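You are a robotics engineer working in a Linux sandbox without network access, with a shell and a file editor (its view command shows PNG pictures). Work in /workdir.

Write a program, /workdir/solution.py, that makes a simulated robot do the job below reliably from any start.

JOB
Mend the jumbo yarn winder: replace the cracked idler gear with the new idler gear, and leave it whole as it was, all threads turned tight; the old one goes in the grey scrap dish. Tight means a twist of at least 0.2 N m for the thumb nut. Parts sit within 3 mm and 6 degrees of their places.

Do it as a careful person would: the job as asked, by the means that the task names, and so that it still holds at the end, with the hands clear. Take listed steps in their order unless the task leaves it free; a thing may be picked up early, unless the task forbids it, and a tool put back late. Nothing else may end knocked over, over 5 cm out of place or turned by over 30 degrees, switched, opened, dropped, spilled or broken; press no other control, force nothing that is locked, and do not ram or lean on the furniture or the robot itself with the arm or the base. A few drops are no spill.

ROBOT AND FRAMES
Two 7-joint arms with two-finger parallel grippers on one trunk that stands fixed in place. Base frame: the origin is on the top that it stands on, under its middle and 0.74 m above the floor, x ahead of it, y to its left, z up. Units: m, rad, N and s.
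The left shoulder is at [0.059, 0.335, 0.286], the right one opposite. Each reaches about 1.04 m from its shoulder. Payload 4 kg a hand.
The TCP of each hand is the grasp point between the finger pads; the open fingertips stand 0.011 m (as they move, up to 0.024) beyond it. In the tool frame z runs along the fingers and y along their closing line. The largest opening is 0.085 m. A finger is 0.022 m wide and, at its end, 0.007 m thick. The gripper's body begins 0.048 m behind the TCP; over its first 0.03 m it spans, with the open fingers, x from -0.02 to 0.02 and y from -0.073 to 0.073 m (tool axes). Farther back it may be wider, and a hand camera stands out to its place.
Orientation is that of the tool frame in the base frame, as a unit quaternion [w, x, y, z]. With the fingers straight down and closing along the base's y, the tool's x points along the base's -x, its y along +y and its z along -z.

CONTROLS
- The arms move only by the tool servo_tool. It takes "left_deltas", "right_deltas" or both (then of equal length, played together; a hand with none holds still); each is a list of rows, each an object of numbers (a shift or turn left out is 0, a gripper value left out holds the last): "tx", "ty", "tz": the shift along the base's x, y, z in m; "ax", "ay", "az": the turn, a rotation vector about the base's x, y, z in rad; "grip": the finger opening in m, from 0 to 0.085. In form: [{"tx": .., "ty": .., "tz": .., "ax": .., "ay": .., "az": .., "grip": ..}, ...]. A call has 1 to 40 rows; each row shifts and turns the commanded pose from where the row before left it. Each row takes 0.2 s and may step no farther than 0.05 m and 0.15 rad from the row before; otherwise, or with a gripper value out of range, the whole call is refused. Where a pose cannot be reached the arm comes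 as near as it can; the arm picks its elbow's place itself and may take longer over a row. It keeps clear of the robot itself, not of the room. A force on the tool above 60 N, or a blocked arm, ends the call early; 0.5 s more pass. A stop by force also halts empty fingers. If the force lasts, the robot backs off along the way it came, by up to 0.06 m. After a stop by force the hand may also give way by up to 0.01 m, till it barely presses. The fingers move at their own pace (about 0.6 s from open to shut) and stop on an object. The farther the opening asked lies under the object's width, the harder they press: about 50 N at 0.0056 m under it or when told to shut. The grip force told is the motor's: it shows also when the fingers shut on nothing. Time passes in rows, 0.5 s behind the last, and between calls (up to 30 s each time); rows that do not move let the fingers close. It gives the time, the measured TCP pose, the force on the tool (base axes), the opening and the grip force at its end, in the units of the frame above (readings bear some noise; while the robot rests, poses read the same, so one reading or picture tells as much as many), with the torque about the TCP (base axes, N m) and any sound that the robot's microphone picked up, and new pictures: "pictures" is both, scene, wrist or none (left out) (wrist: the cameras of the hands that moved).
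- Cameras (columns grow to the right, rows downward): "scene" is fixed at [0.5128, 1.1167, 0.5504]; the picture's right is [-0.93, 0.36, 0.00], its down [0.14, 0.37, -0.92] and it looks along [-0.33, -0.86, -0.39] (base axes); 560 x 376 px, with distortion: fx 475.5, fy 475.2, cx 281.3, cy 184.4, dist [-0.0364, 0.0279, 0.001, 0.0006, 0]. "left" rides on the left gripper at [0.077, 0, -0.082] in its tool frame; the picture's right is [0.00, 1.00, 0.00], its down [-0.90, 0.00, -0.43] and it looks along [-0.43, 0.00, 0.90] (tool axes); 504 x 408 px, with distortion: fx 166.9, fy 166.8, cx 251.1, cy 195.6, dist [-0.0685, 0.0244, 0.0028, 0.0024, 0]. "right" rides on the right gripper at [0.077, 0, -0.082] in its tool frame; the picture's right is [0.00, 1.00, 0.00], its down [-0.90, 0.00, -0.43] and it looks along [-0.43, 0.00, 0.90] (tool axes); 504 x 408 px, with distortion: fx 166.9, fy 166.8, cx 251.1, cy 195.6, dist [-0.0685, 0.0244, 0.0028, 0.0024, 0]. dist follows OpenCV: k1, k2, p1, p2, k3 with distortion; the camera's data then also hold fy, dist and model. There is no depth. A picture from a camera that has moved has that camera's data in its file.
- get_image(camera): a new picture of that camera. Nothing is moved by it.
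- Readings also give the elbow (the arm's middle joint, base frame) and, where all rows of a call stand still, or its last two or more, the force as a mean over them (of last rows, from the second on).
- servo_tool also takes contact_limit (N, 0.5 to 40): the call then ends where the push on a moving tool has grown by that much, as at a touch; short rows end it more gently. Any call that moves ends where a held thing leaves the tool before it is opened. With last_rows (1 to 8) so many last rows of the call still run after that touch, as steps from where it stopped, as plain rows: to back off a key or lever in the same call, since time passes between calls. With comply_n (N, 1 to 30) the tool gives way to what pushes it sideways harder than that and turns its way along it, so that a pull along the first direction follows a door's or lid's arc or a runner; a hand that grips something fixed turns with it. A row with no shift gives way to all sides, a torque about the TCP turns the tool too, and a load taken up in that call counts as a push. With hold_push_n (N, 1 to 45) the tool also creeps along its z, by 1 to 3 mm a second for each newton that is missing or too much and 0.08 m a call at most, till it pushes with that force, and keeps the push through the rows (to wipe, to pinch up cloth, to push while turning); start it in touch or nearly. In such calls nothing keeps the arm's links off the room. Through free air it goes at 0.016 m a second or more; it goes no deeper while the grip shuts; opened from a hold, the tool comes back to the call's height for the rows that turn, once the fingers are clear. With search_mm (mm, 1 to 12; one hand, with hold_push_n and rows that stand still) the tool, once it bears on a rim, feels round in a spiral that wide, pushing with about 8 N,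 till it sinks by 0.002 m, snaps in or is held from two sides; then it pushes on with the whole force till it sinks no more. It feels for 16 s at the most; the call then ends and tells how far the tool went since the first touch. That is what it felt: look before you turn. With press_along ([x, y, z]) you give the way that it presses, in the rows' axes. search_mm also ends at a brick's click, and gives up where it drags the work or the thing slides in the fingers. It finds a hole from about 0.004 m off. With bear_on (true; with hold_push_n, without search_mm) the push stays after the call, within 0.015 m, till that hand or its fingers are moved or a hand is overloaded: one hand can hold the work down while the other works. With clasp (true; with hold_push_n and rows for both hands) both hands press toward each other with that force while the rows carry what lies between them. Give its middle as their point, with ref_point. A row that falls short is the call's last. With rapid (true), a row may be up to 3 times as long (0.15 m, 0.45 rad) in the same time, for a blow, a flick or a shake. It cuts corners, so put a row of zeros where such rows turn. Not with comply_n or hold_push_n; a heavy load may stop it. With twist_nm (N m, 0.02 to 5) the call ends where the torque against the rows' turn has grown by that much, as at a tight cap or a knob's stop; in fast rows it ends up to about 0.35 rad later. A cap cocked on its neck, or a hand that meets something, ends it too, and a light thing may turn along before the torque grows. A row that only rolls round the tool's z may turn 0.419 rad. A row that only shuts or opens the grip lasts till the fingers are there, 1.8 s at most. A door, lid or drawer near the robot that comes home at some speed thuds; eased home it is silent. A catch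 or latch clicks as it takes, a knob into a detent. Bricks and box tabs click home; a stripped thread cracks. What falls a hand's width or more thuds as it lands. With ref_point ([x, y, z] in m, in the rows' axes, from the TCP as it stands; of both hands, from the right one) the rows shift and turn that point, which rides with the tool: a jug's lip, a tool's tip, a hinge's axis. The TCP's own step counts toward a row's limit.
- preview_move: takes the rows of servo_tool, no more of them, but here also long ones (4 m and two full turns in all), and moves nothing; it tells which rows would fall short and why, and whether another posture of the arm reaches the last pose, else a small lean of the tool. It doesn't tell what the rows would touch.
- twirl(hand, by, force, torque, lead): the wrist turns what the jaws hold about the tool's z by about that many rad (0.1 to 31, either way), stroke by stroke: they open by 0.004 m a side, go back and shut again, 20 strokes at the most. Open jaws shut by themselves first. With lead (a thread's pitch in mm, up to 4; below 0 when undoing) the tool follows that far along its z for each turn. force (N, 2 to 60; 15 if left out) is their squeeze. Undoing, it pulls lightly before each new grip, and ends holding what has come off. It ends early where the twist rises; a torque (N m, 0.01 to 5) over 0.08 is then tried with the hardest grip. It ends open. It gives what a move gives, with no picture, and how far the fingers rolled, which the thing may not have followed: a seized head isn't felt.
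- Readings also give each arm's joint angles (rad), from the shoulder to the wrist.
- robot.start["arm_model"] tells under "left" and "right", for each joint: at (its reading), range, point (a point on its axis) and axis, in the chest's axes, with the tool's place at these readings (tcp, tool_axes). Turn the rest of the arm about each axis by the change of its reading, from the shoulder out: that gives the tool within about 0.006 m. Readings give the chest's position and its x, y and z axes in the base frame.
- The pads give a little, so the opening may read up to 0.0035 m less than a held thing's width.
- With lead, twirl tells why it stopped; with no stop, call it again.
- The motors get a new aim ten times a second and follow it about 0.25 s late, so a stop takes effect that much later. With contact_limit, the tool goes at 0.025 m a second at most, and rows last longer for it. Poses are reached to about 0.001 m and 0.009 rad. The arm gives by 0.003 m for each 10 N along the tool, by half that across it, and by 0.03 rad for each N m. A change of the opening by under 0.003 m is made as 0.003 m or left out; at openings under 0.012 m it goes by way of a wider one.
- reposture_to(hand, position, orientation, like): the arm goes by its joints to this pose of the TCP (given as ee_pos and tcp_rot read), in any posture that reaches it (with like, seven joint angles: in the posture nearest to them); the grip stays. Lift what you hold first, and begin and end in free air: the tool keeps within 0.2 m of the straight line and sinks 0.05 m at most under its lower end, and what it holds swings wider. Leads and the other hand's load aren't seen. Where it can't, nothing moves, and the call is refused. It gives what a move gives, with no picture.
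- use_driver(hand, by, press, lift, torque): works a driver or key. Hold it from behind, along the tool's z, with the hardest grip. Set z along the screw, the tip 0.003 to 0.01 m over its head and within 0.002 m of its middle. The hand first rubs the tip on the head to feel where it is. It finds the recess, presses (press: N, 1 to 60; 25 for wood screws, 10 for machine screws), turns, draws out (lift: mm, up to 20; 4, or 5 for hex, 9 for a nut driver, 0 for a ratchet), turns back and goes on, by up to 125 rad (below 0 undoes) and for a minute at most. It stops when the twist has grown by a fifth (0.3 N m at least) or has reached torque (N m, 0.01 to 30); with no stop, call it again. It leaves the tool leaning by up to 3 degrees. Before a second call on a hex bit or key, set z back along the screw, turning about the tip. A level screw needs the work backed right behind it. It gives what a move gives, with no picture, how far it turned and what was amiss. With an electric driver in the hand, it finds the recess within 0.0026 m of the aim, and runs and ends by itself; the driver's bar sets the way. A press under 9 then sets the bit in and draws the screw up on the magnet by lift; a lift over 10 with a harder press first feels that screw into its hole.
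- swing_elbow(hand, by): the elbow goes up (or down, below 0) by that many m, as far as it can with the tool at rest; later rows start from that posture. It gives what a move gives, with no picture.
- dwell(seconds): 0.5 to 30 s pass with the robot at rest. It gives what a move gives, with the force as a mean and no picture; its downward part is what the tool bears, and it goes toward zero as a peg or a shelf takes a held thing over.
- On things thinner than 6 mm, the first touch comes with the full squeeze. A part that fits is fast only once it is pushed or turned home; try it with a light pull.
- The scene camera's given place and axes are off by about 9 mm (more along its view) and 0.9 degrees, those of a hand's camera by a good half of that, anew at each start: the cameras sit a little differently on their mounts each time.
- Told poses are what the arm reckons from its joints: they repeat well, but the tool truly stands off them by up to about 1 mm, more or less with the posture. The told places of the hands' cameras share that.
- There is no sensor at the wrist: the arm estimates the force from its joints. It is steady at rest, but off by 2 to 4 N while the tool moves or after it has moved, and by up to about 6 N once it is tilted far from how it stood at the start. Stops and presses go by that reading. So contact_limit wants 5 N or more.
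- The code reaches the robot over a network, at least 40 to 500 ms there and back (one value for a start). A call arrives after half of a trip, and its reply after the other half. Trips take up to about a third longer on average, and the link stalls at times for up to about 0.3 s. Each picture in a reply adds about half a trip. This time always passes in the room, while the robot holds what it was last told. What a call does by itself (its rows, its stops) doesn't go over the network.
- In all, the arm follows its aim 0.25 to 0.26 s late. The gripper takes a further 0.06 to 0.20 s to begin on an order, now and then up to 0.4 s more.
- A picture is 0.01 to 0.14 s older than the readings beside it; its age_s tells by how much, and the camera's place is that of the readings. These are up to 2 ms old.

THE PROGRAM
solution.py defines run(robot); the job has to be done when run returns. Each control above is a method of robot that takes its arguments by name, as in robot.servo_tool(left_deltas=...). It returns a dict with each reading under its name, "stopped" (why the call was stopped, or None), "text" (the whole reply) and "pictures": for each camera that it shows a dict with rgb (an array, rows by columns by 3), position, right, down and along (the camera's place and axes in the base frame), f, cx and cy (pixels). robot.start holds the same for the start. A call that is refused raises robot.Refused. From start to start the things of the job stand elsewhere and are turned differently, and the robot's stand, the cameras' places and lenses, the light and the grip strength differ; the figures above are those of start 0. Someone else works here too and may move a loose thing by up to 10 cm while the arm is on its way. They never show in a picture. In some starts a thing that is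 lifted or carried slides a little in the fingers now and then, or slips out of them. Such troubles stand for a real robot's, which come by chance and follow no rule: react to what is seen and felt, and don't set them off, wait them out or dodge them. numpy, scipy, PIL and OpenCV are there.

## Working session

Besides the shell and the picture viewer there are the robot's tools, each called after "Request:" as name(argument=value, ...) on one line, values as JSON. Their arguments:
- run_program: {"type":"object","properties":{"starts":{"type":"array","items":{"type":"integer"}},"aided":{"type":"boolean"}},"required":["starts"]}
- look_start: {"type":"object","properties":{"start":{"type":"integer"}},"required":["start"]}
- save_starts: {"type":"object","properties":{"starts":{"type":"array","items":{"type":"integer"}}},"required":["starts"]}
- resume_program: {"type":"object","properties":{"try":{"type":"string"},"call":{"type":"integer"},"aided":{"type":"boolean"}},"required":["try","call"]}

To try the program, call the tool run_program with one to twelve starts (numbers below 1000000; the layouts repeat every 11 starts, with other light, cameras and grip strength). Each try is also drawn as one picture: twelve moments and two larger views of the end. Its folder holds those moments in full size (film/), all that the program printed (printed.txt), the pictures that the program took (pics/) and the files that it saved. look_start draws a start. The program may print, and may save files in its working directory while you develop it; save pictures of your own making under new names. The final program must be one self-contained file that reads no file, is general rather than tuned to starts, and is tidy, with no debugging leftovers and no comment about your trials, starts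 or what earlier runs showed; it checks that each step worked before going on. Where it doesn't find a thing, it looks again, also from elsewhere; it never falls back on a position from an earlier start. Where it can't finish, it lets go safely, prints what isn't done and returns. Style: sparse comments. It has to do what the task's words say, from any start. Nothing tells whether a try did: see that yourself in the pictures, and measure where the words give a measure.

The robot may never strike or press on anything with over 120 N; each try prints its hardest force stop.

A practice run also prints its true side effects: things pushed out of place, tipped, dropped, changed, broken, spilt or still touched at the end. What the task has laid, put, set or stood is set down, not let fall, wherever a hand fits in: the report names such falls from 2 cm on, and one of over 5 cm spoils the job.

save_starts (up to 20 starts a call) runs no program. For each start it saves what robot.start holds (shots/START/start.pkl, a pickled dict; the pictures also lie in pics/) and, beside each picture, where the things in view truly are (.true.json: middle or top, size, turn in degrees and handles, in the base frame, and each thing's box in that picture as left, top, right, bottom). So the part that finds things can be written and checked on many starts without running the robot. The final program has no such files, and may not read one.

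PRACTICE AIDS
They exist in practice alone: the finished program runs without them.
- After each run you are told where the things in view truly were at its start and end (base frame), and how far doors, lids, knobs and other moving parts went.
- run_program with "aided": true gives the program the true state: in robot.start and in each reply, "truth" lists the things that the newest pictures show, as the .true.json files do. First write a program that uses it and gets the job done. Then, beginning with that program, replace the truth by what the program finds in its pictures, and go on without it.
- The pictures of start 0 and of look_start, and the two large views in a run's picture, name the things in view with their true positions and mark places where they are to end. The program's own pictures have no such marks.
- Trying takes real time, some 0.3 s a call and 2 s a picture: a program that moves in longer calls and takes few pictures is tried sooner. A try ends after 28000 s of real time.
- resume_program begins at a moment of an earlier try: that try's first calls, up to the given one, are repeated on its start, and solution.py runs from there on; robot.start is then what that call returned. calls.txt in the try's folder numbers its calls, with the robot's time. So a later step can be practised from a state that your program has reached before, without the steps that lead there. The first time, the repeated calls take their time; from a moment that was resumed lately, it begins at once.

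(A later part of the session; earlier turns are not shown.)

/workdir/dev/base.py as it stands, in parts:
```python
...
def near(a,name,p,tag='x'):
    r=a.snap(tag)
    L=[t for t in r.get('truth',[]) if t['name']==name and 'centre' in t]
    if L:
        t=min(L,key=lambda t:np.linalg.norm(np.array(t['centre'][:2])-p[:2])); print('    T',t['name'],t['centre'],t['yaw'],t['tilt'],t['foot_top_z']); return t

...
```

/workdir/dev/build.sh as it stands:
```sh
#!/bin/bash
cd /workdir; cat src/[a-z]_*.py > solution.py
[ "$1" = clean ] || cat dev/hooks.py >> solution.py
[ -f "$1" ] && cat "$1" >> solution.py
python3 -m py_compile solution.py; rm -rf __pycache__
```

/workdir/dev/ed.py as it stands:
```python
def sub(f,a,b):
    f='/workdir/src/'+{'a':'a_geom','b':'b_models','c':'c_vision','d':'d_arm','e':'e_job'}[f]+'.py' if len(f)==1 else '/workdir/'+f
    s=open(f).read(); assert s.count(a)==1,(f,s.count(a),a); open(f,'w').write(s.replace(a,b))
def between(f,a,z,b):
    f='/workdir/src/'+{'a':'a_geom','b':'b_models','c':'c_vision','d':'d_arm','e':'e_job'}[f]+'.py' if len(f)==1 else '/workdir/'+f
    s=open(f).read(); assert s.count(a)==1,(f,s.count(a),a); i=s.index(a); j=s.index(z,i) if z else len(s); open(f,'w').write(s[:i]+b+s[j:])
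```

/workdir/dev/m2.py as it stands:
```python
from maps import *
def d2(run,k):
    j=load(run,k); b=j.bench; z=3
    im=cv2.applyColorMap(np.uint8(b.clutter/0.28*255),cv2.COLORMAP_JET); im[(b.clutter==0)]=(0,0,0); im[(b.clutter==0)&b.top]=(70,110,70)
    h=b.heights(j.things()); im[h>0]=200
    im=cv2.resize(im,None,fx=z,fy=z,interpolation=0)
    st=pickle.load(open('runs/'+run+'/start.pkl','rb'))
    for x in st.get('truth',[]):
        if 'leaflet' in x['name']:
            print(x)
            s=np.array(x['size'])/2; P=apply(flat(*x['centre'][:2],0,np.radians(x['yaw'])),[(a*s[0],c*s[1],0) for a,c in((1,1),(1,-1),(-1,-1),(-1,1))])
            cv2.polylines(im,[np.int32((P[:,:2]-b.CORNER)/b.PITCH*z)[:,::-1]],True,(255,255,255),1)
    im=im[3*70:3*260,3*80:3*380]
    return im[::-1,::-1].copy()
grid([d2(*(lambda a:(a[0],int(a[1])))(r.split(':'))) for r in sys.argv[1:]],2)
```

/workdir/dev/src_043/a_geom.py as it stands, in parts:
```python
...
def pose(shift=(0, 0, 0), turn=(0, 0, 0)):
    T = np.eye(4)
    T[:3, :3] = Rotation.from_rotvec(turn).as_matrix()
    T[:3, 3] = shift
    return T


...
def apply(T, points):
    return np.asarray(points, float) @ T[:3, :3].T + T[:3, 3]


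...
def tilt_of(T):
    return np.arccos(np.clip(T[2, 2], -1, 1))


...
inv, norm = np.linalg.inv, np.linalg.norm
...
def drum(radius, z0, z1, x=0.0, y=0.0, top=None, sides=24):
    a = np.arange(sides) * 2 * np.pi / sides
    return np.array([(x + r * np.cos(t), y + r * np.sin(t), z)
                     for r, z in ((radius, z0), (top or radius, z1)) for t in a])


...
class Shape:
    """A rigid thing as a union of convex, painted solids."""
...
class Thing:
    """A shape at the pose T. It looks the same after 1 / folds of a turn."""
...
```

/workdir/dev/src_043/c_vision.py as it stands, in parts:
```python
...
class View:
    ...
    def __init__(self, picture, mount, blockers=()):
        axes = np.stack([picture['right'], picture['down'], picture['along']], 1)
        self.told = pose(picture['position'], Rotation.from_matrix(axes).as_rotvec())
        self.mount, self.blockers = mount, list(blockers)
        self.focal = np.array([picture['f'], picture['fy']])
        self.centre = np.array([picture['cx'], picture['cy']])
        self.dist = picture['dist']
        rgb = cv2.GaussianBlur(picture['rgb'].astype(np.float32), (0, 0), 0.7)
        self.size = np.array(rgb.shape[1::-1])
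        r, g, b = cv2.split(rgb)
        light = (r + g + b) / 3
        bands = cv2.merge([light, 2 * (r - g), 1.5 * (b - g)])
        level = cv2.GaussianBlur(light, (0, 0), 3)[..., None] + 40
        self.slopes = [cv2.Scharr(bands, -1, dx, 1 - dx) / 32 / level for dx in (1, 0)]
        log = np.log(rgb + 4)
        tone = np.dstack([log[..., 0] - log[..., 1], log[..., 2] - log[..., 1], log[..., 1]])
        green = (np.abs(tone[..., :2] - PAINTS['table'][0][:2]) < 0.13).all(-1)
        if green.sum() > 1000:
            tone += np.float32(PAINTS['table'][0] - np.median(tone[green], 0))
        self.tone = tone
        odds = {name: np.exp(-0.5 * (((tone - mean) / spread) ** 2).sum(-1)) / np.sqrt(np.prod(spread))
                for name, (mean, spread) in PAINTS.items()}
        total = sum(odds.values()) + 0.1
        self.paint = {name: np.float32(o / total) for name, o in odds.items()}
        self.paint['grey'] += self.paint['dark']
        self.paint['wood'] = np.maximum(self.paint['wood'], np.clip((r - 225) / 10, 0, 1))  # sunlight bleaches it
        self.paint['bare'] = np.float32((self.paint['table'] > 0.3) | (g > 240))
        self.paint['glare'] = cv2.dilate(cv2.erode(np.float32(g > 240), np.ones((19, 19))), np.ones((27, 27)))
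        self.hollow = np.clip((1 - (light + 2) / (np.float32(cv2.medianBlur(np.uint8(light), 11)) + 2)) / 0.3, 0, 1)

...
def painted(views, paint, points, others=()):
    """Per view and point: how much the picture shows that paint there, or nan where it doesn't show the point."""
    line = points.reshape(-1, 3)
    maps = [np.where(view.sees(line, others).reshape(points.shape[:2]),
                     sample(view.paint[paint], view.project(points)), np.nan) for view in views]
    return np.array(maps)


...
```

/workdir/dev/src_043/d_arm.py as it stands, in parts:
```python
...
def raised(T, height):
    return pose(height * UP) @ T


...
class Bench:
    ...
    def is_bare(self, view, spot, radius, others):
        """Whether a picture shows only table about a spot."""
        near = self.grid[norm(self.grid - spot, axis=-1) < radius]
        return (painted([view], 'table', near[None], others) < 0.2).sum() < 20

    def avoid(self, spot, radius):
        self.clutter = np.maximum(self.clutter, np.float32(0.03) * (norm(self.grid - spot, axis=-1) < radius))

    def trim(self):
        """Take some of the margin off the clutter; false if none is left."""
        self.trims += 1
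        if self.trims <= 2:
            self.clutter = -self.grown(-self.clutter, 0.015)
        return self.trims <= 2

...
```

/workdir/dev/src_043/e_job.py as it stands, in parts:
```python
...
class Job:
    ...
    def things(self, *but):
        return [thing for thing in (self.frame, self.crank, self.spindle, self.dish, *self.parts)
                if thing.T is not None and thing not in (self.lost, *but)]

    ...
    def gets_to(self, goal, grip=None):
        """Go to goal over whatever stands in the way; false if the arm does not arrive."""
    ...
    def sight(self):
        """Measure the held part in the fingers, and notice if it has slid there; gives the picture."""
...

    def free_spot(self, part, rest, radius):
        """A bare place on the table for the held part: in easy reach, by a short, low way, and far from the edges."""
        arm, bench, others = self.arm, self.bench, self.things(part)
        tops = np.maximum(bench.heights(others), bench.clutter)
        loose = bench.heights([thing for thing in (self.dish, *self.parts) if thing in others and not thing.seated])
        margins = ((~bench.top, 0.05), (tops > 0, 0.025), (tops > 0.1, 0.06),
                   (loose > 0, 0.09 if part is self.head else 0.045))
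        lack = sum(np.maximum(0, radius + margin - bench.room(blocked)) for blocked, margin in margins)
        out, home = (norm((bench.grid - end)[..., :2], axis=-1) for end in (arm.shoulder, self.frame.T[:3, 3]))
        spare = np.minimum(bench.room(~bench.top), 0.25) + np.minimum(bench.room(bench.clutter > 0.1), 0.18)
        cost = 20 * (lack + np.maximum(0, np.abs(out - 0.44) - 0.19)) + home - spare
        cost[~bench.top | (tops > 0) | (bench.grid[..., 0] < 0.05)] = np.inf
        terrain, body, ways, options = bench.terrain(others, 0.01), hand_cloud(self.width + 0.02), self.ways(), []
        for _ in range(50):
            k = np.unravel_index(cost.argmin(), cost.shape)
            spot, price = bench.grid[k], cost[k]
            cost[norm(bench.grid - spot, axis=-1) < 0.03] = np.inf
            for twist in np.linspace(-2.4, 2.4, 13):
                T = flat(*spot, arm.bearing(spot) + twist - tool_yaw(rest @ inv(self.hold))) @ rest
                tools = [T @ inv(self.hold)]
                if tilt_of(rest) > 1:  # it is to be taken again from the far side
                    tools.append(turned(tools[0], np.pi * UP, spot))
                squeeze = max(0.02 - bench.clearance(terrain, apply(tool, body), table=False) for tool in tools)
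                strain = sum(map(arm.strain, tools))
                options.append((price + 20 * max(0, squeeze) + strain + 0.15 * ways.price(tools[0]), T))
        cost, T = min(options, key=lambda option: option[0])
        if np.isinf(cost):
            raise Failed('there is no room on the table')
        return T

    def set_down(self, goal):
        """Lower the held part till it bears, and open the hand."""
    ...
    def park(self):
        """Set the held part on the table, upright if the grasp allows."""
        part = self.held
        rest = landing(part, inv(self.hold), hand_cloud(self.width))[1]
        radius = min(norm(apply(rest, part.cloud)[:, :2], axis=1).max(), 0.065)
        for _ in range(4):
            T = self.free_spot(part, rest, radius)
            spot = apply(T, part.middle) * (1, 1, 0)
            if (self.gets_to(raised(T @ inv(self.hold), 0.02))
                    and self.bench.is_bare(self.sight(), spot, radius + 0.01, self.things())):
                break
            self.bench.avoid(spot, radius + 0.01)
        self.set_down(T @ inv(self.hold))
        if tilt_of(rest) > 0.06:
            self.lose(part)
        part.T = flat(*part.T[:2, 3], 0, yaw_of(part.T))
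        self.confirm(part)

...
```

```bash
cd /workdir && cat > dev/_e.py <<'E'
from ed import *
sub('c',"""        self.paint['glare'] =""","""        self.paint['tinted'] = np.maximum(self.paint['table'], (np.abs(tone[..., :2] + (0.1, 0.38)) < 0.25).all(-1))
        self.paint['glare'] =""")
sub('d',"""shows only table about a spot.""","""shows only table about a spot, however the light tints it.""")
sub('d',"painted([view], 'table', near[None], others)","painted([view], 'tinted', near[None], others)")
between('e',"""        for _ in range(4):
            T = self.free_spot(part, rest, radius)""","        if tilt_of(rest) > 0.06:","""        clutter, tried = self.bench.clutter, []
        try:
            while len(tried) < 3:
                tried.append(T := self.free_spot(part, rest, radius))
                spot = apply(T, part.middle) * (1, 1, 0)
                if (self.gets_to(raised(T @ inv(self.hold), 0.02))
                        and self.bench.is_bare(self.sight(), spot, radius + 0.01, self.things())):
                    break
                self.bench.avoid(spot, radius + 0.01)
        finally:
            self.bench.clutter = clutter
        self.set_down(T @ inv(self.hold))
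""")
between('e',"""        clutter, tried = self.bench.clutter, []""","        if tilt_of(rest) > 0.06:","""        refused = []
        while len(refused) < 4:
            T = self.free_spot(part, rest, radius, refused if len(refused) < 3 else [])
            spot = apply(T, part.middle) * (1, 1, 0)
            if (self.gets_to(raised(T @ inv(self.hold), 0.02))
                    and self.bench.is_bare(self.sight(), spot, radius + 0.01, self.things())):
                break
            refused.append(Thing('obstacle', Shape([(drum(radius + 0.01, 0, 0.03), 'plain')]), pose(spot)))
        self.set_down(T @ inv(self.hold))
""")
sub('e',"def free_spot(self, part, rest, radius):","def free_spot(self, part, rest, radius, refused):")
sub('e',"arm, bench, others = self.arm, self.bench, self.things(part)","arm, bench, others = self.arm, self.bench, self.things(part) + refused")
between('d',"    def avoid(self","    def trim(self","")
E
dev/py dev/_e.py; grep -n "fetch Anew" -B14 runs/043_start415/log.txt | grep "plan_grasp\|gets_to" | cut -c1-160
```

```text
(no output)
```

```bash
cd /workdir && grep "< plan_grasp\|> plan_grasp\|fetch Anew" runs/043_start415/log.txt | sed -n '7,12p' | cut -c1-160; dev/py dev/m2.py 043_start415:7 043_start412:8
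```

```text
 455.1 c194         > plan_grasp new gear [] 
 455.1 c194         < plan_grasp [(-10.6 0.0 43.2 y180.0 t22.0),0.0236] 
 470.1 c202       !! fetch Anew()
 489.3 c212         > plan_grasp new gear [] 
 489.3 c212         < plan_grasp [(0.0 0.0 41.0 y180.0 t0.0),0.0236] 
 524.9 c229         > plan_grasp gear bridge [] 
{'name': 'winder leaflet', 'centre': [0.199, -0.017, 0.133], 'size': [0.42, 0.193, 0.265], 'yaw': 102.0, 'tilt': 0, 'foot_top_z': [0.0, 0.265]}
```

View /tmp/m.png

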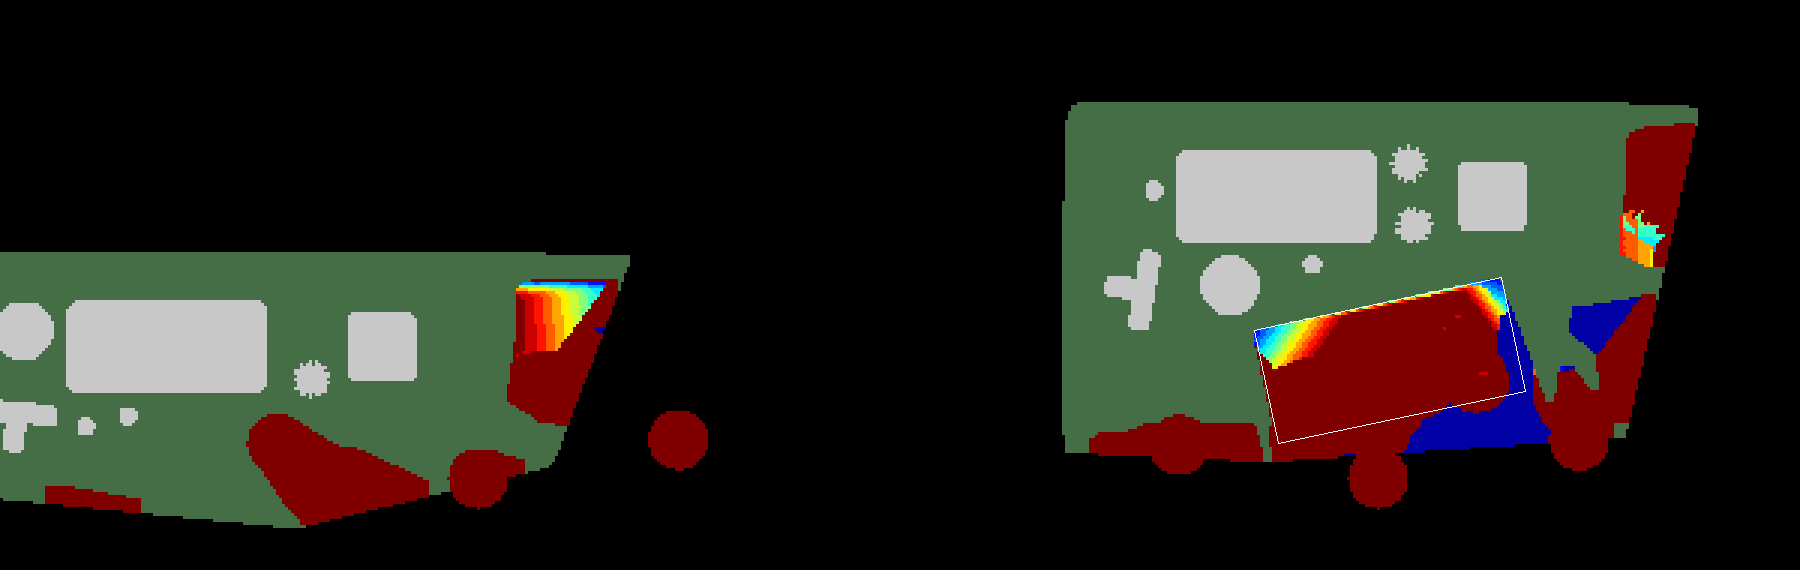

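```bash
cd /workdir && dev/build.sh; awk 'length>120 {print FILENAME": "FNR}' src/*.py
```

```text
(no output)
```

Request:
run_program(starts=[416,422,423,424,425,426,427,428,429,430,431,432], aided=true)

```text
start 416: the program ran to its end; ended at 901 s after 458 calls; force stops 0; side effects: none; picture: runs/044_start416/film.png
truly, at the start (base frame, m): crank wheel middle [0.22, 0.45, 0.054], turned 90.0 degrees; spindle gear middle [0.22, 0.583, 0.05], turned 108.0 degrees; idler gear middle [0.291, 0.29, 0.014], turned -136.0 degrees; gear bridge middle [0.22, 0.561, 0.055], turned 90.0 degrees; winding head middle [0.22, 0.584, 0.125], turned 108.0 degrees; axle cap middle [0.22, 0.45, 0.051], turned 90.0 degrees; thumb nut middle [0.27, 0.537, 0.068], turned 90.0 degrees; thumb nut middle [0.17, 0.537, 0.068], turned 90.0 degrees; cracked idler gear middle [0.218, 0.537, 0.035], turned 90.0 degrees; grey scrap dish top [0.22, 0.16, 0.003], turned 90.0 degrees
truly, at the end (base frame, m): crank wheel middle [0.22, 0.45, 0.054], turned 90.0 degrees; spindle gear middle [0.22, 0.583, 0.05], turned 108.0 degrees; idler gear middle [0.22, 0.537, 0.035], turned 146.0 degrees; gear bridge middle [0.22, 0.561, 0.055], turned 90.0 degrees; winding head middle [0.22, 0.584, 0.125], turned 108.0 degrees; axle cap middle [0.22, 0.45, 0.051], turned 90.0 degrees; thumb nut middle [0.27, 0.537, 0.068], turned 60.0 degrees; thumb nut middle [0.17, 0.537, 0.068], turned -130.0 degrees; cracked idler gear middle [0.219, 0.161, 0.018], turned 76.0 degrees; grey scrap dish top [0.22, 0.16, 0.003], turned 90.0 degrees; grey scrap dish middle [0.22, 0.16, 0.011], turned 90.0 degrees; folded orange t-shirt middle [0.204, -0.143, 0.052], turned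 90.0 degrees; folded orange t-shirt middle [0.202, -0.15, 0.031], turned 91.0 degrees; folded orange t-shirt middle [0.214, -0.144, 0.01], turned 89.0 degrees; winder leaflet middle [-0.155, 0.395, 0.133], turned 97.0 degrees
t 899.9 looks 63

start 422: the program ran to its end; ended at 1353 s after 596 calls; force stops 0; side effects: none; picture: runs/044_start422/film.png
truly, at the start (base frame, m): crank wheel middle [0.22, 0.45, 0.054], turned 90.0 degrees; idler gear middle [0.352, 0.373, 0.014], turned 50.0 degrees; gear bridge middle [0.22, 0.561, 0.055], turned 90.0 degrees; winding head middle [0.22, 0.584, 0.125], turned 108.0 degrees; axle cap middle [0.22, 0.45, 0.051], turned 90.0 degrees; thumb nut middle [0.27, 0.537, 0.068], turned 90.0 degrees; thumb nut middle [0.17, 0.537, 0.068], turned 90.0 degrees; cracked idler gear middle [0.218, 0.537, 0.035], turned 90.0 degrees; grey scrap dish top [0.274, 0.214, 0.003], turned -145.0 degrees
truly, at the end (base frame, m): crank wheel middle [0.22, 0.45, 0.054], turned 90.0 degrees; idler gear middle [0.22, 0.536, 0.035], turned -104.0 degrees; gear bridge middle [0.22, 0.561, 0.055], turned 90.0 degrees; winding head middle [0.22, 0.584, 0.125], turned 107.0 degrees; axle cap middle [0.22, 0.45, 0.051], turned 90.0 degrees; thumb nut middle [0.27, 0.537, 0.068], turned 178.0 degrees; thumb nut middle [0.17, 0.537, 0.068], turned -130.0 degrees; cracked idler gear middle [0.272, 0.215, 0.018], turned 94.0 degrees; grey scrap dish top [0.274, 0.214, 0.003], turned -145.0 degrees; grey scrap dish middle [0.274, 0.214, 0.011], turned -145.0 degrees; folded orange t-shirt middle [0.204, -0.143, 0.052], turned 90.0 degrees; folded orange t-shirt middle [0.202, -0.15, 0.031], turned 91.0 degrees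; folded orange t-shirt middle [0.214, -0.144, 0.01], turned 89.0 degrees; winder leaflet middle [-0.151, 0.438, 0.133], turned 99.0 degrees
t 1350.6 looks 109

start 423: the program ran to its end; ended at 889 s after 412 calls; force stops 0; side effects: none; picture: runs/044_start423/film.png
truly, at the start (base frame, m): crank wheel middle [0.47, 0.1, 0.054], turned 90.0 degrees; spindle gear middle [0.47, 0.233, 0.05], turned 108.0 degrees; idler gear middle [0.422, -0.06, 0.014], turned 81.0 degrees; gear bridge middle [0.47, 0.211, 0.055], turned 90.0 degrees; winding head middle [0.47, 0.234, 0.125], turned 108.0 degrees; axle cap middle [0.47, 0.1, 0.051], turned 90.0 degrees; thumb nut middle [0.52, 0.187, 0.068], turned 90.0 degrees; thumb nut middle [0.42, 0.187, 0.068], turned 90.0 degrees; cracked idler gear middle [0.468, 0.187, 0.035], turned 90.0 degrees; grey scrap dish top [0.47, -0.19, 0.003], turned 90.0 degrees; grey scrap dish middle [0.47, -0.19, 0.011], turned 90.0 degrees; winder leaflet middle [0.199, -0.017, 0.133], turned 102.0 degrees
truly, at the end (base frame, m): crank wheel middle [0.47, 0.1, 0.054], turned 90.0 degrees; spindle gear middle [0.47, 0.233, 0.05], turned 108.0 degrees; idler gear middle [0.471, 0.187, 0.035], turned 35.0 degrees; gear bridge middle [0.47, 0.211, 0.055], turned 90.0 degrees; winding head middle [0.47, 0.233, 0.125], turned 108.0 degrees; axle cap middle [0.47, 0.1, 0.051], turned 90.0 degrees; thumb nut middle [0.52, 0.187, 0.068], turned -150.0 degrees; thumb nut middle [0.42, 0.187, 0.068], turned -168.0 degrees; cracked idler gear middle [0.469, -0.189, 0.018], turned 71.0 degrees; grey scrap dish top [0.47, -0.19, 0.003], turned 90.0 degrees; grey scrap dish middle [0.47, -0.19, 0.011], turned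 90.0 degrees; winder leaflet middle [0.199, -0.017, 0.133], turned 102.0 degrees; folded orange t-shirt middle [0.454, -0.493, 0.052], turned 90.0 degrees; folded orange t-shirt middle [0.452, -0.5, 0.031], turned 91.0 degrees; folded orange t-shirt middle [0.464, -0.494, 0.01], turned 89.0 degrees
t 887.5 looks 58

start 424: the program ran to its end; ended at 858 s after 425 calls; force stops 0; side effects: none; picture: runs/044_start424/film.png
truly, at the start (base frame, m): crank wheel middle [0.22, 0.45, 0.054], turned 90.0 degrees; idler gear middle [0.306, 0.287, 0.014], turned 43.0 degrees; gear bridge middle [0.22, 0.561, 0.055], turned 90.0 degrees; winding head middle [0.22, 0.584, 0.125], turned 108.0 degrees; axle cap middle [0.22, 0.45, 0.051], turned 90.0 degrees; thumb nut middle [0.27, 0.537, 0.068], turned 90.0 degrees; thumb nut middle [0.17, 0.537, 0.068], turned 90.0 degrees; cracked idler gear middle [0.218, 0.537, 0.035], turned 90.0 degrees; grey scrap dish top [0.172, 0.227, 0.003], turned -93.0 degrees
truly, at the end (base frame, m): crank wheel middle [0.22, 0.45, 0.054], turned 90.0 degrees; idler gear middle [0.22, 0.537, 0.035], turned -48.0 degrees; gear bridge middle [0.22, 0.561, 0.055], turned 90.0 degrees; winding head middle [0.219, 0.583, 0.125], turned 108.0 degrees; axle cap middle [0.22, 0.45, 0.051], turned 90.0 degrees; thumb nut middle [0.27, 0.537, 0.068], turned -145.0 degrees; thumb nut middle [0.17, 0.537, 0.068], turned 1.0 degrees; cracked idler gear middle [0.172, 0.226, 0.018], turned 81.0 degrees; grey scrap dish top [0.172, 0.227, 0.003], turned -93.0 degrees; grey scrap dish middle [0.172, 0.227, 0.011], turned -93.0 degrees; winder leaflet middle [-0.159, 0.457, 0.133], turned 81.0 degrees; folded orange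 t-shirt middle [0.204, -0.143, 0.052], turned 90.0 degrees; folded orange t-shirt middle [0.202, -0.15, 0.031], turned 91.0 degrees; folded orange t-shirt middle [0.214, -0.144, 0.01], turned 89.0 degrees
t 857.2 looks 58

start 425: the program ran to its end; ended at 978 s after 497 calls; force stops 0; side effects: jw nut0 on the floor; picture: runs/044_start425/film.png
truly, at the start (base frame, m): crank wheel middle [0.47, 0.1, 0.054], turned 90.0 degrees; spindle gear middle [0.47, 0.233, 0.05], turned 108.0 degrees; idler gear middle [0.493, -0.068, 0.014], turned 147.0 degrees; gear bridge middle [0.47, 0.211, 0.055], turned 90.0 degrees; winding head middle [0.47, 0.234, 0.125], turned 108.0 degrees; axle cap middle [0.47, 0.1, 0.051], turned 90.0 degrees; thumb nut middle [0.52, 0.187, 0.068], turned 90.0 degrees; thumb nut middle [0.42, 0.187, 0.068], turned 90.0 degrees; cracked idler gear middle [0.468, 0.187, 0.035], turned 90.0 degrees; grey scrap dish top [0.47, -0.19, 0.003], turned 90.0 degrees; winder leaflet middle [0.187, 0.025, 0.133], turned 98.0 degrees
truly, at the end (base frame, m): crank wheel middle [0.47, 0.1, 0.054], turned 90.0 degrees; idler gear middle [0.47, 0.187, 0.035], turned 90.0 degrees; gear bridge middle [0.47, 0.211, 0.055], turned 90.0 degrees; winding head middle [0.47, 0.234, 0.125], turned 107.0 degrees; axle cap middle [0.47, 0.1, 0.051], turned 90.0 degrees; thumb nut middle [0.42, 0.187, 0.068], turned -134.0 degrees; cracked idler gear middle [0.47, -0.189, 0.018], turned 71.0 degrees; grey scrap dish top [0.47, -0.19, 0.003], turned 90.0 degrees; winder leaflet middle [0.187, 0.025, 0.133], turned 98.0 degrees; grey scrap dish middle [0.47, -0.19, 0.011], turned 90.0 degrees
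Stopped because the thumb nut does not sit as it should. Not done: check the result
t 977.1 looks 72

start 426: the program ran to its end; ended at 1060 s after 488 calls; force stops 0; side effects: none; picture: runs/044_start426/film.png
truly, at the start (base frame, m): crank wheel middle [0.22, 0.45, 0.054], turned 90.0 degrees; spindle gear middle [0.22, 0.583, 0.05], turned 108.0 degrees; idler gear middle [0.165, 0.276, 0.014], turned -75.0 degrees; gear bridge middle [0.22, 0.561, 0.055], turned 90.0 degrees; winding head middle [0.22, 0.584, 0.125], turned 108.0 degrees; axle cap middle [0.22, 0.45, 0.051], turned 90.0 degrees; thumb nut middle [0.27, 0.537, 0.068], turned 90.0 degrees; thumb nut middle [0.17, 0.537, 0.068], turned 90.0 degrees; cracked idler gear middle [0.218, 0.537, 0.035], turned 90.0 degrees; grey scrap dish top [0.22, 0.16, 0.003], turned 90.0 degrees
truly, at the end (base frame, m): crank wheel middle [0.22, 0.45, 0.054], turned 90.0 degrees; spindle gear middle [0.22, 0.583, 0.05], turned 107.0 degrees; idler gear middle [0.22, 0.537, 0.035], turned -159.0 degrees; gear bridge middle [0.22, 0.561, 0.055], turned 90.0 degrees; winding head middle [0.22, 0.584, 0.125], turned 106.0 degrees; axle cap middle [0.22, 0.45, 0.051], turned 90.0 degrees; thumb nut middle [0.27, 0.537, 0.068], turned -146.0 degrees; thumb nut middle [0.17, 0.537, 0.068], turned -84.0 degrees; cracked idler gear middle [0.219, 0.161, 0.018], turned 76.0 degrees; grey scrap dish top [0.22, 0.16, 0.003], turned 90.0 degrees; grey scrap dish middle [0.22, 0.16, 0.011], turned 90.0 degrees; folded orange t-shirt middle [0.204, -0.143, 0.052], turned 90.0 degrees; folded orange t-shirt middle [0.202, -0.15, 0.031], turned 91.0 degrees; folded orange t-shirt middle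 [0.214, -0.144, 0.01], turned 89.0 degrees
t 1058.2 looks 78

start 427: the program ran to its end; ended at 1019 s after 502 calls; force stops 0; side effects: none; picture: runs/044_start427/film.png
truly, at the start (base frame, m): crank wheel middle [0.22, 0.45, 0.054], turned 90.0 degrees; spindle gear middle [0.22, 0.583, 0.05], turned 108.0 degrees; idler gear middle [0.291, 0.29, 0.014], turned -136.0 degrees; gear bridge middle [0.22, 0.561, 0.055], turned 90.0 degrees; winding head middle [0.22, 0.584, 0.125], turned 108.0 degrees; axle cap middle [0.22, 0.45, 0.051], turned 90.0 degrees; thumb nut middle [0.27, 0.537, 0.068], turned 90.0 degrees; thumb nut middle [0.17, 0.537, 0.068], turned 90.0 degrees; cracked idler gear middle [0.218, 0.537, 0.035], turned 90.0 degrees; grey scrap dish top [0.22, 0.16, 0.003], turned 90.0 degrees
truly, at the end (base frame, m): crank wheel middle [0.22, 0.45, 0.054], turned 90.0 degrees; spindle gear middle [0.22, 0.583, 0.05], turned 106.0 degrees; idler gear middle [0.22, 0.536, 0.035], turned -132.0 degrees; gear bridge middle [0.22, 0.561, 0.055], turned 90.0 degrees; winding head middle [0.22, 0.584, 0.125], turned 105.0 degrees; axle cap middle [0.22, 0.45, 0.051], turned 90.0 degrees; thumb nut middle [0.27, 0.537, 0.068], turned -147.0 degrees; thumb nut middle [0.17, 0.537, 0.068], turned -17.0 degrees; cracked idler gear middle [0.218, 0.168, 0.018], turned 78.0 degrees; grey scrap dish top [0.22, 0.16, 0.003], turned 90.0 degrees; grey scrap dish middle [0.22, 0.16, 0.011], turned 90.0 degrees; folded orange t-shirt middle [0.204, -0.143, 0.052], turned 90.0 degrees; folded orange t-shirt middle [0.202, -0.15, 0.031], turned 91.0 degrees; folded orange t-shirt middle [0.214, -0.144, 0.01], turned 89.0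 degrees; winder leaflet middle [-0.155, 0.395, 0.133], turned 97.0 degrees
t 1017.5 looks 75

start 428: the program ran to its end; ended at 866 s after 412 calls; force stops 0; side effects: none; picture: runs/044_start428/film.png
truly, at the start (base frame, m): crank wheel middle [0.47, 0.1, 0.054], turned 90.0 degrees; spindle gear middle [0.47, 0.233, 0.05], turned 108.0 degrees; idler gear middle [0.363, -0.069, 0.014], turned -135.0 degrees; gear bridge middle [0.47, 0.211, 0.055], turned 90.0 degrees; winding head middle [0.47, 0.234, 0.125], turned 108.0 degrees; axle cap middle [0.47, 0.1, 0.051], turned 90.0 degrees; thumb nut middle [0.52, 0.187, 0.068], turned 90.0 degrees; thumb nut middle [0.42, 0.187, 0.068], turned 90.0 degrees; cracked idler gear middle [0.468, 0.187, 0.035], turned 90.0 degrees; grey scrap dish top [0.47, -0.19, 0.003], turned 90.0 degrees; winder leaflet middle [0.177, -0.051, 0.133], turned 85.0 degrees
truly, at the end (base frame, m): crank wheel middle [0.47, 0.1, 0.054], turned 90.0 degrees; idler gear middle [0.47, 0.187, 0.035], turned -159.0 degrees; gear bridge middle [0.47, 0.211, 0.055], turned 90.0 degrees; winding head middle [0.47, 0.233, 0.125], turned 108.0 degrees; axle cap middle [0.47, 0.1, 0.051], turned 90.0 degrees; thumb nut middle [0.52, 0.187, 0.068], turned -135.0 degrees; thumb nut middle [0.42, 0.187, 0.068], turned -148.0 degrees; cracked idler gear middle [0.469, -0.189, 0.018], turned 71.0 degrees; grey scrap dish top [0.47, -0.19, 0.003], turned 90.0 degrees; grey scrap dish middle [0.47, -0.19, 0.011], turned 90.0 degrees; winder leaflet middle [0.177, -0.051, 0.133], turned 85.0 degrees; folded orange t-shirt middle [0.454, -0.493, 0.052], turned 90.0 degrees; folded orange t-shirt middle [0.452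, -0.5, 0.031], turned 91.0 degrees; folded orange t-shirt middle [0.464, -0.494, 0.01], turned 89.0 degrees
t 864.7 looks 58

start 429: the program ran to its end; ended at 927 s after 443 calls; force stops 0; side effects: none; picture: runs/044_start429/film.png
truly, at the start (base frame, m): crank wheel middle [0.22, 0.45, 0.054], turned 90.0 degrees; spindle gear middle [0.22, 0.583, 0.05], turned 108.0 degrees; idler gear middle [0.165, 0.298, 0.014], turned -140.0 degrees; gear bridge middle [0.22, 0.561, 0.055], turned 90.0 degrees; winding head middle [0.22, 0.584, 0.125], turned 108.0 degrees; axle cap middle [0.22, 0.45, 0.051], turned 90.0 degrees; thumb nut middle [0.27, 0.537, 0.068], turned 90.0 degrees; thumb nut middle [0.17, 0.537, 0.068], turned 90.0 degrees; cracked idler gear middle [0.218, 0.537, 0.035], turned 90.0 degrees; grey scrap dish top [0.22, 0.16, 0.003], turned 90.0 degrees; grey scrap dish middle [0.22, 0.16, 0.011], turned 90.0 degrees; folded orange t-shirt middle [0.204, -0.143, 0.052], turned 90.0 degrees
truly, at the end (base frame, m): crank wheel middle [0.22, 0.45, 0.054], turned 90.0 degrees; spindle gear middle [0.22, 0.583, 0.05], turned 106.0 degrees; idler gear middle [0.22, 0.537, 0.035], turned 145.0 degrees; gear bridge middle [0.22, 0.561, 0.055], turned 90.0 degrees; winding head middle [0.22, 0.584, 0.125], turned 106.0 degrees; axle cap middle [0.22, 0.45, 0.051], turned 90.0 degrees; thumb nut middle [0.27, 0.537, 0.068], turned -144.0 degrees; cracked idler gear middle [0.219, 0.161, 0.018], turned 77.0 degrees; grey scrap dish top [0.22, 0.16, 0.003], turned 90.0 degrees; grey scrap dish middle [0.22, 0.16, 0.011], turned 90.0 degrees; folded orange t-shirt middle [0.204, -0.143, 0.052], turned 90.0 degrees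; folded orange t-shirt middle [0.202, -0.15, 0.031], turned 91.0 degrees; folded orange t-shirt middle [0.214, -0.144, 0.01], turned 89.0 degrees; winder leaflet middle [-0.19, 0.371, 0.133], turned 86.0 degrees
t 925.2 looks 64

start 430: the program ran to its end; ended at 1076 s after 476 calls; force stops 0; side effects: none; picture: runs/044_start430/film.png
truly, at the start (base frame, m): crank wheel middle [0.198, -0.368, 0.054], turned -45.0 degrees; spindle gear middle [0.292, -0.462, 0.05], turned -27.0 degrees; idler gear middle [0.43, -0.353, 0.014], turned 147.0 degrees; gear bridge middle [0.276, -0.446, 0.055], turned -45.0 degrees; winding head middle [0.293, -0.462, 0.125], turned -27.0 degrees; axle cap middle [0.198, -0.368, 0.051], turned -45.0 degrees; thumb nut middle [0.224, -0.464, 0.068], turned -45.0 degrees; thumb nut middle [0.295, -0.394, 0.068], turned -45.0 degrees; cracked idler gear middle [0.261, -0.428, 0.035], turned -45.0 degrees; grey scrap dish top [0.11, -0.169, 0.003], turned 128.0 degrees; winder leaflet middle [0.379, 0.018, 0.133], turned -38.0 degrees
truly, at the end (base frame, m): crank wheel middle [0.198, -0.368, 0.054], turned -45.0 degrees; spindle gear middle [0.292, -0.462, 0.05], turned -25.0 degrees; idler gear middle [0.259, -0.429, 0.035], turned 94.0 degrees; gear bridge middle [0.277, -0.446, 0.055], turned -45.0 degrees; winding head middle [0.293, -0.462, 0.125], turned -25.0 degrees; axle cap middle [0.198, -0.368, 0.051], turned -45.0 degrees; thumb nut middle [0.224, -0.464, 0.068], turned 80.0 degrees; thumb nut middle [0.295, -0.394, 0.068], turned 37.0 degrees; cracked idler gear middle [0.108, -0.166, 0.018], turned 53.0 degrees; grey scrap dish top [0.11, -0.169, 0.003], turned 128.0 degrees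; grey scrap dish middle [0.11, -0.169, 0.011], turned 128.0 degrees; winder leaflet middle [0.379, 0.018, 0.133], turned -38.0 degrees; folded orange t-shirt middle [-0.21, 0.063, 0.052], turned -45.0 degrees; folded orange t-shirt middle [-0.213, 0.069, 0.031], turned -44.0 degrees; folded orange t-shirt middle [-0.218, 0.056, 0.01], turned -46.0 degrees
t 1073.0 looks 58

start 431: the program ran to its end; ended at 1059 s after 463 calls; force stops 0; side effects: none; picture: runs/044_start431/film.png
truly, at the start (base frame, m): crank wheel middle [0.22, 0.45, 0.054], turned 90.0 degrees; spindle gear middle [0.22, 0.583, 0.05], turned 108.0 degrees; idler gear middle [0.332, 0.287, 0.014], turned -119.0 degrees; gear bridge middle [0.22, 0.561, 0.055], turned 90.0 degrees; winding head middle [0.22, 0.584, 0.125], turned 108.0 degrees; axle cap middle [0.22, 0.45, 0.051], turned 90.0 degrees; thumb nut middle [0.27, 0.537, 0.068], turned 90.0 degrees; thumb nut middle [0.17, 0.537, 0.068], turned 90.0 degrees; cracked idler gear middle [0.218, 0.537, 0.035], turned 90.0 degrees; grey scrap dish top [0.202, 0.264, 0.003], turned 173.0 degrees; folded orange t-shirt middle [0.204, -0.143, 0.052], turned 90.0 degrees; folded orange t-shirt middle [0.202, -0.15, 0.031], turned 91.0 degrees; folded orange t-shirt middle [0.214, -0.144, 0.01], turned 89.0 degrees; grey scrap dish middle [0.202, 0.264, 0.011], turned 173.0 degrees
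truly, at the end (base frame, m): crank wheel middle [0.22, 0.45, 0.054], turned 90.0 degrees; spindle gear middle [0.22, 0.583, 0.05], turned 108.0 degrees; idler gear middle [0.22, 0.537, 0.035], turned 173.0 degrees; gear bridge middle [0.22, 0.561, 0.055], turned 90.0 degrees; winding head middle [0.22, 0.584, 0.125], turned 107.0 degrees; axle cap middle [0.22, 0.45, 0.051], turned 90.0 degrees; thumb nut middle [0.27, 0.537, 0.068], turned -146.0 degrees; thumb nut middle [0.17, 0.537, 0.068], turned -131.0 degrees; cracked idler gear middle [0.203, 0.263, 0.018], turned 98.0 degrees; grey scrap dish top [0.202, 0.264, 0.003], turned 173.0 degrees; grey scrap dish middle [0.202, 0.264, 0.011], turned 173.0 degrees; winder leaflet middle [-0.139, 0.387, 0.133], turned 95.0 degrees; folded orange t-shirt middle [0.204, -0.143, 0.052], turned 90.0 degrees
t 1056.3 looks 72

start 432: the program ran to its end; ended at 925 s after 421 calls; force stops 0; side effects: none; picture: runs/044_start432/film.png
truly, at the start (base frame, m): crank wheel middle [0.47, 0.1, 0.054], turned 90.0 degrees; spindle gear middle [0.47, 0.233, 0.05], turned 108.0 degrees; idler gear middle [0.353, -0.029, 0.014], turned 66.0 degrees; gear bridge middle [0.47, 0.211, 0.055], turned 90.0 degrees; winding head middle [0.47, 0.234, 0.125], turned 108.0 degrees; axle cap middle [0.47, 0.1, 0.051], turned 90.0 degrees; thumb nut middle [0.52, 0.187, 0.068], turned 90.0 degrees; thumb nut middle [0.42, 0.187, 0.068], turned 90.0 degrees; cracked idler gear middle [0.468, 0.187, 0.035], turned 90.0 degrees; grey scrap dish top [0.47, -0.19, 0.003], turned 90.0 degrees; winder leaflet middle [0.159, -0.019, 0.133], turned 90.0 degrees; grey scrap dish middle [0.47, -0.19, 0.011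], turned 90.0 degrees
truly, at the end (base frame, m): crank wheel middle [0.47, 0.1, 0.054], turned 90.0 degrees; idler gear middle [0.47, 0.186, 0.035], turned 36.0 degrees; gear bridge middle [0.47, 0.211, 0.055], turned 90.0 degrees; winding head middle [0.47, 0.234, 0.125], turned 107.0 degrees; axle cap middle [0.47, 0.1, 0.051], turned 90.0 degrees; thumb nut middle [0.52, 0.187, 0.068], turned -160.0 degrees; thumb nut middle [0.42, 0.187, 0.068], turned -144.0 degrees; cracked idler gear middle [0.469, -0.189, 0.018], turned 71.0 degrees; grey scrap dish top [0.47, -0.19, 0.003], turned 90.0 degrees; grey scrap dish middle [0.47, -0.19, 0.011], turned 90.0 degrees; winder leaflet middle [0.159, -0.019, 0.133], turned 90.0 degrees; folded orange t-shirt middle [0.454, -0.493, 0.052], turned 90.0 degrees; folded orange t-shirt middle [0.452, -0.5, 0.031], turned 91.0 degrees; folded orange t-shirt middle [0.464, -0.494, 0.01], turned 89.0 degrees
t 923.0 looks 60
```

```bash
cd /workdir && ls runs | tail -15 && dev/py dev/rec2.py runs/044* 2>&1 | cut -c1-220 | head -120
```

```text
043_start419
043_start420
043_start421
044_start416
044_start422
044_start423
044_start424
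044_start425
044_start426
044_start427
044_start428
044_start429
044_start430
044_start431
044_start432
== 044_start416 slid | c219!! aim_at_seat Anew() | slid
== 044_start422 hunt new gear [0.234  0.53 | plan L15 P15 W24 >0 | c247!! fetch Anew() | slid | c272!! aim_at_seat Anew() | slid | 
  c310 SLIP (241.4 180.6 68.4 y-90.2 t0.4) | c311!! gets_to Anew() | plan L20 P20 W30 >0 | c346!! fetch Anew() | c382!! confirm Anew()
== 044_start423 
== 044_start424 slid
== 044_start425 c238!! confirm Anew() | c277 SHORT | retry | slid | c285!! aim_at_seat Anew() | c286 SHORT | slid | c496!! inspect Failed('the thumb nut does not sit as it should')
== 044_start426 c200!! fetch Anew() | 
  c308 SLIP (101.9 577.8 53.5 y121.8 t0.1) | c309!! gets_to Anew() | plan L0 P20 W27 >0
== 044_start427 slid | c203!! aim_at_seat Anew() | slid | slid | c226!! aim_at_seat Anew() | slid | slid | c337!! aim_at_seat Anew() | slid
== 044_start428 
== 044_start429 c202!! fetch Anew() | retry
== 044_start430 slid | slid
== 044_start431 
  c146 SLIP (88.6 688.4 112.2 y-137.7 t0.1) | c147!! gets_to Anew() | c404!! plan_rescue Hemmed('the hand does not get at the winding head') | make_way winding head  | plan L5 P5 W32 >0 strain 0.1 | c418!! fetch Anew()
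== 044_start432 retry | retry
```

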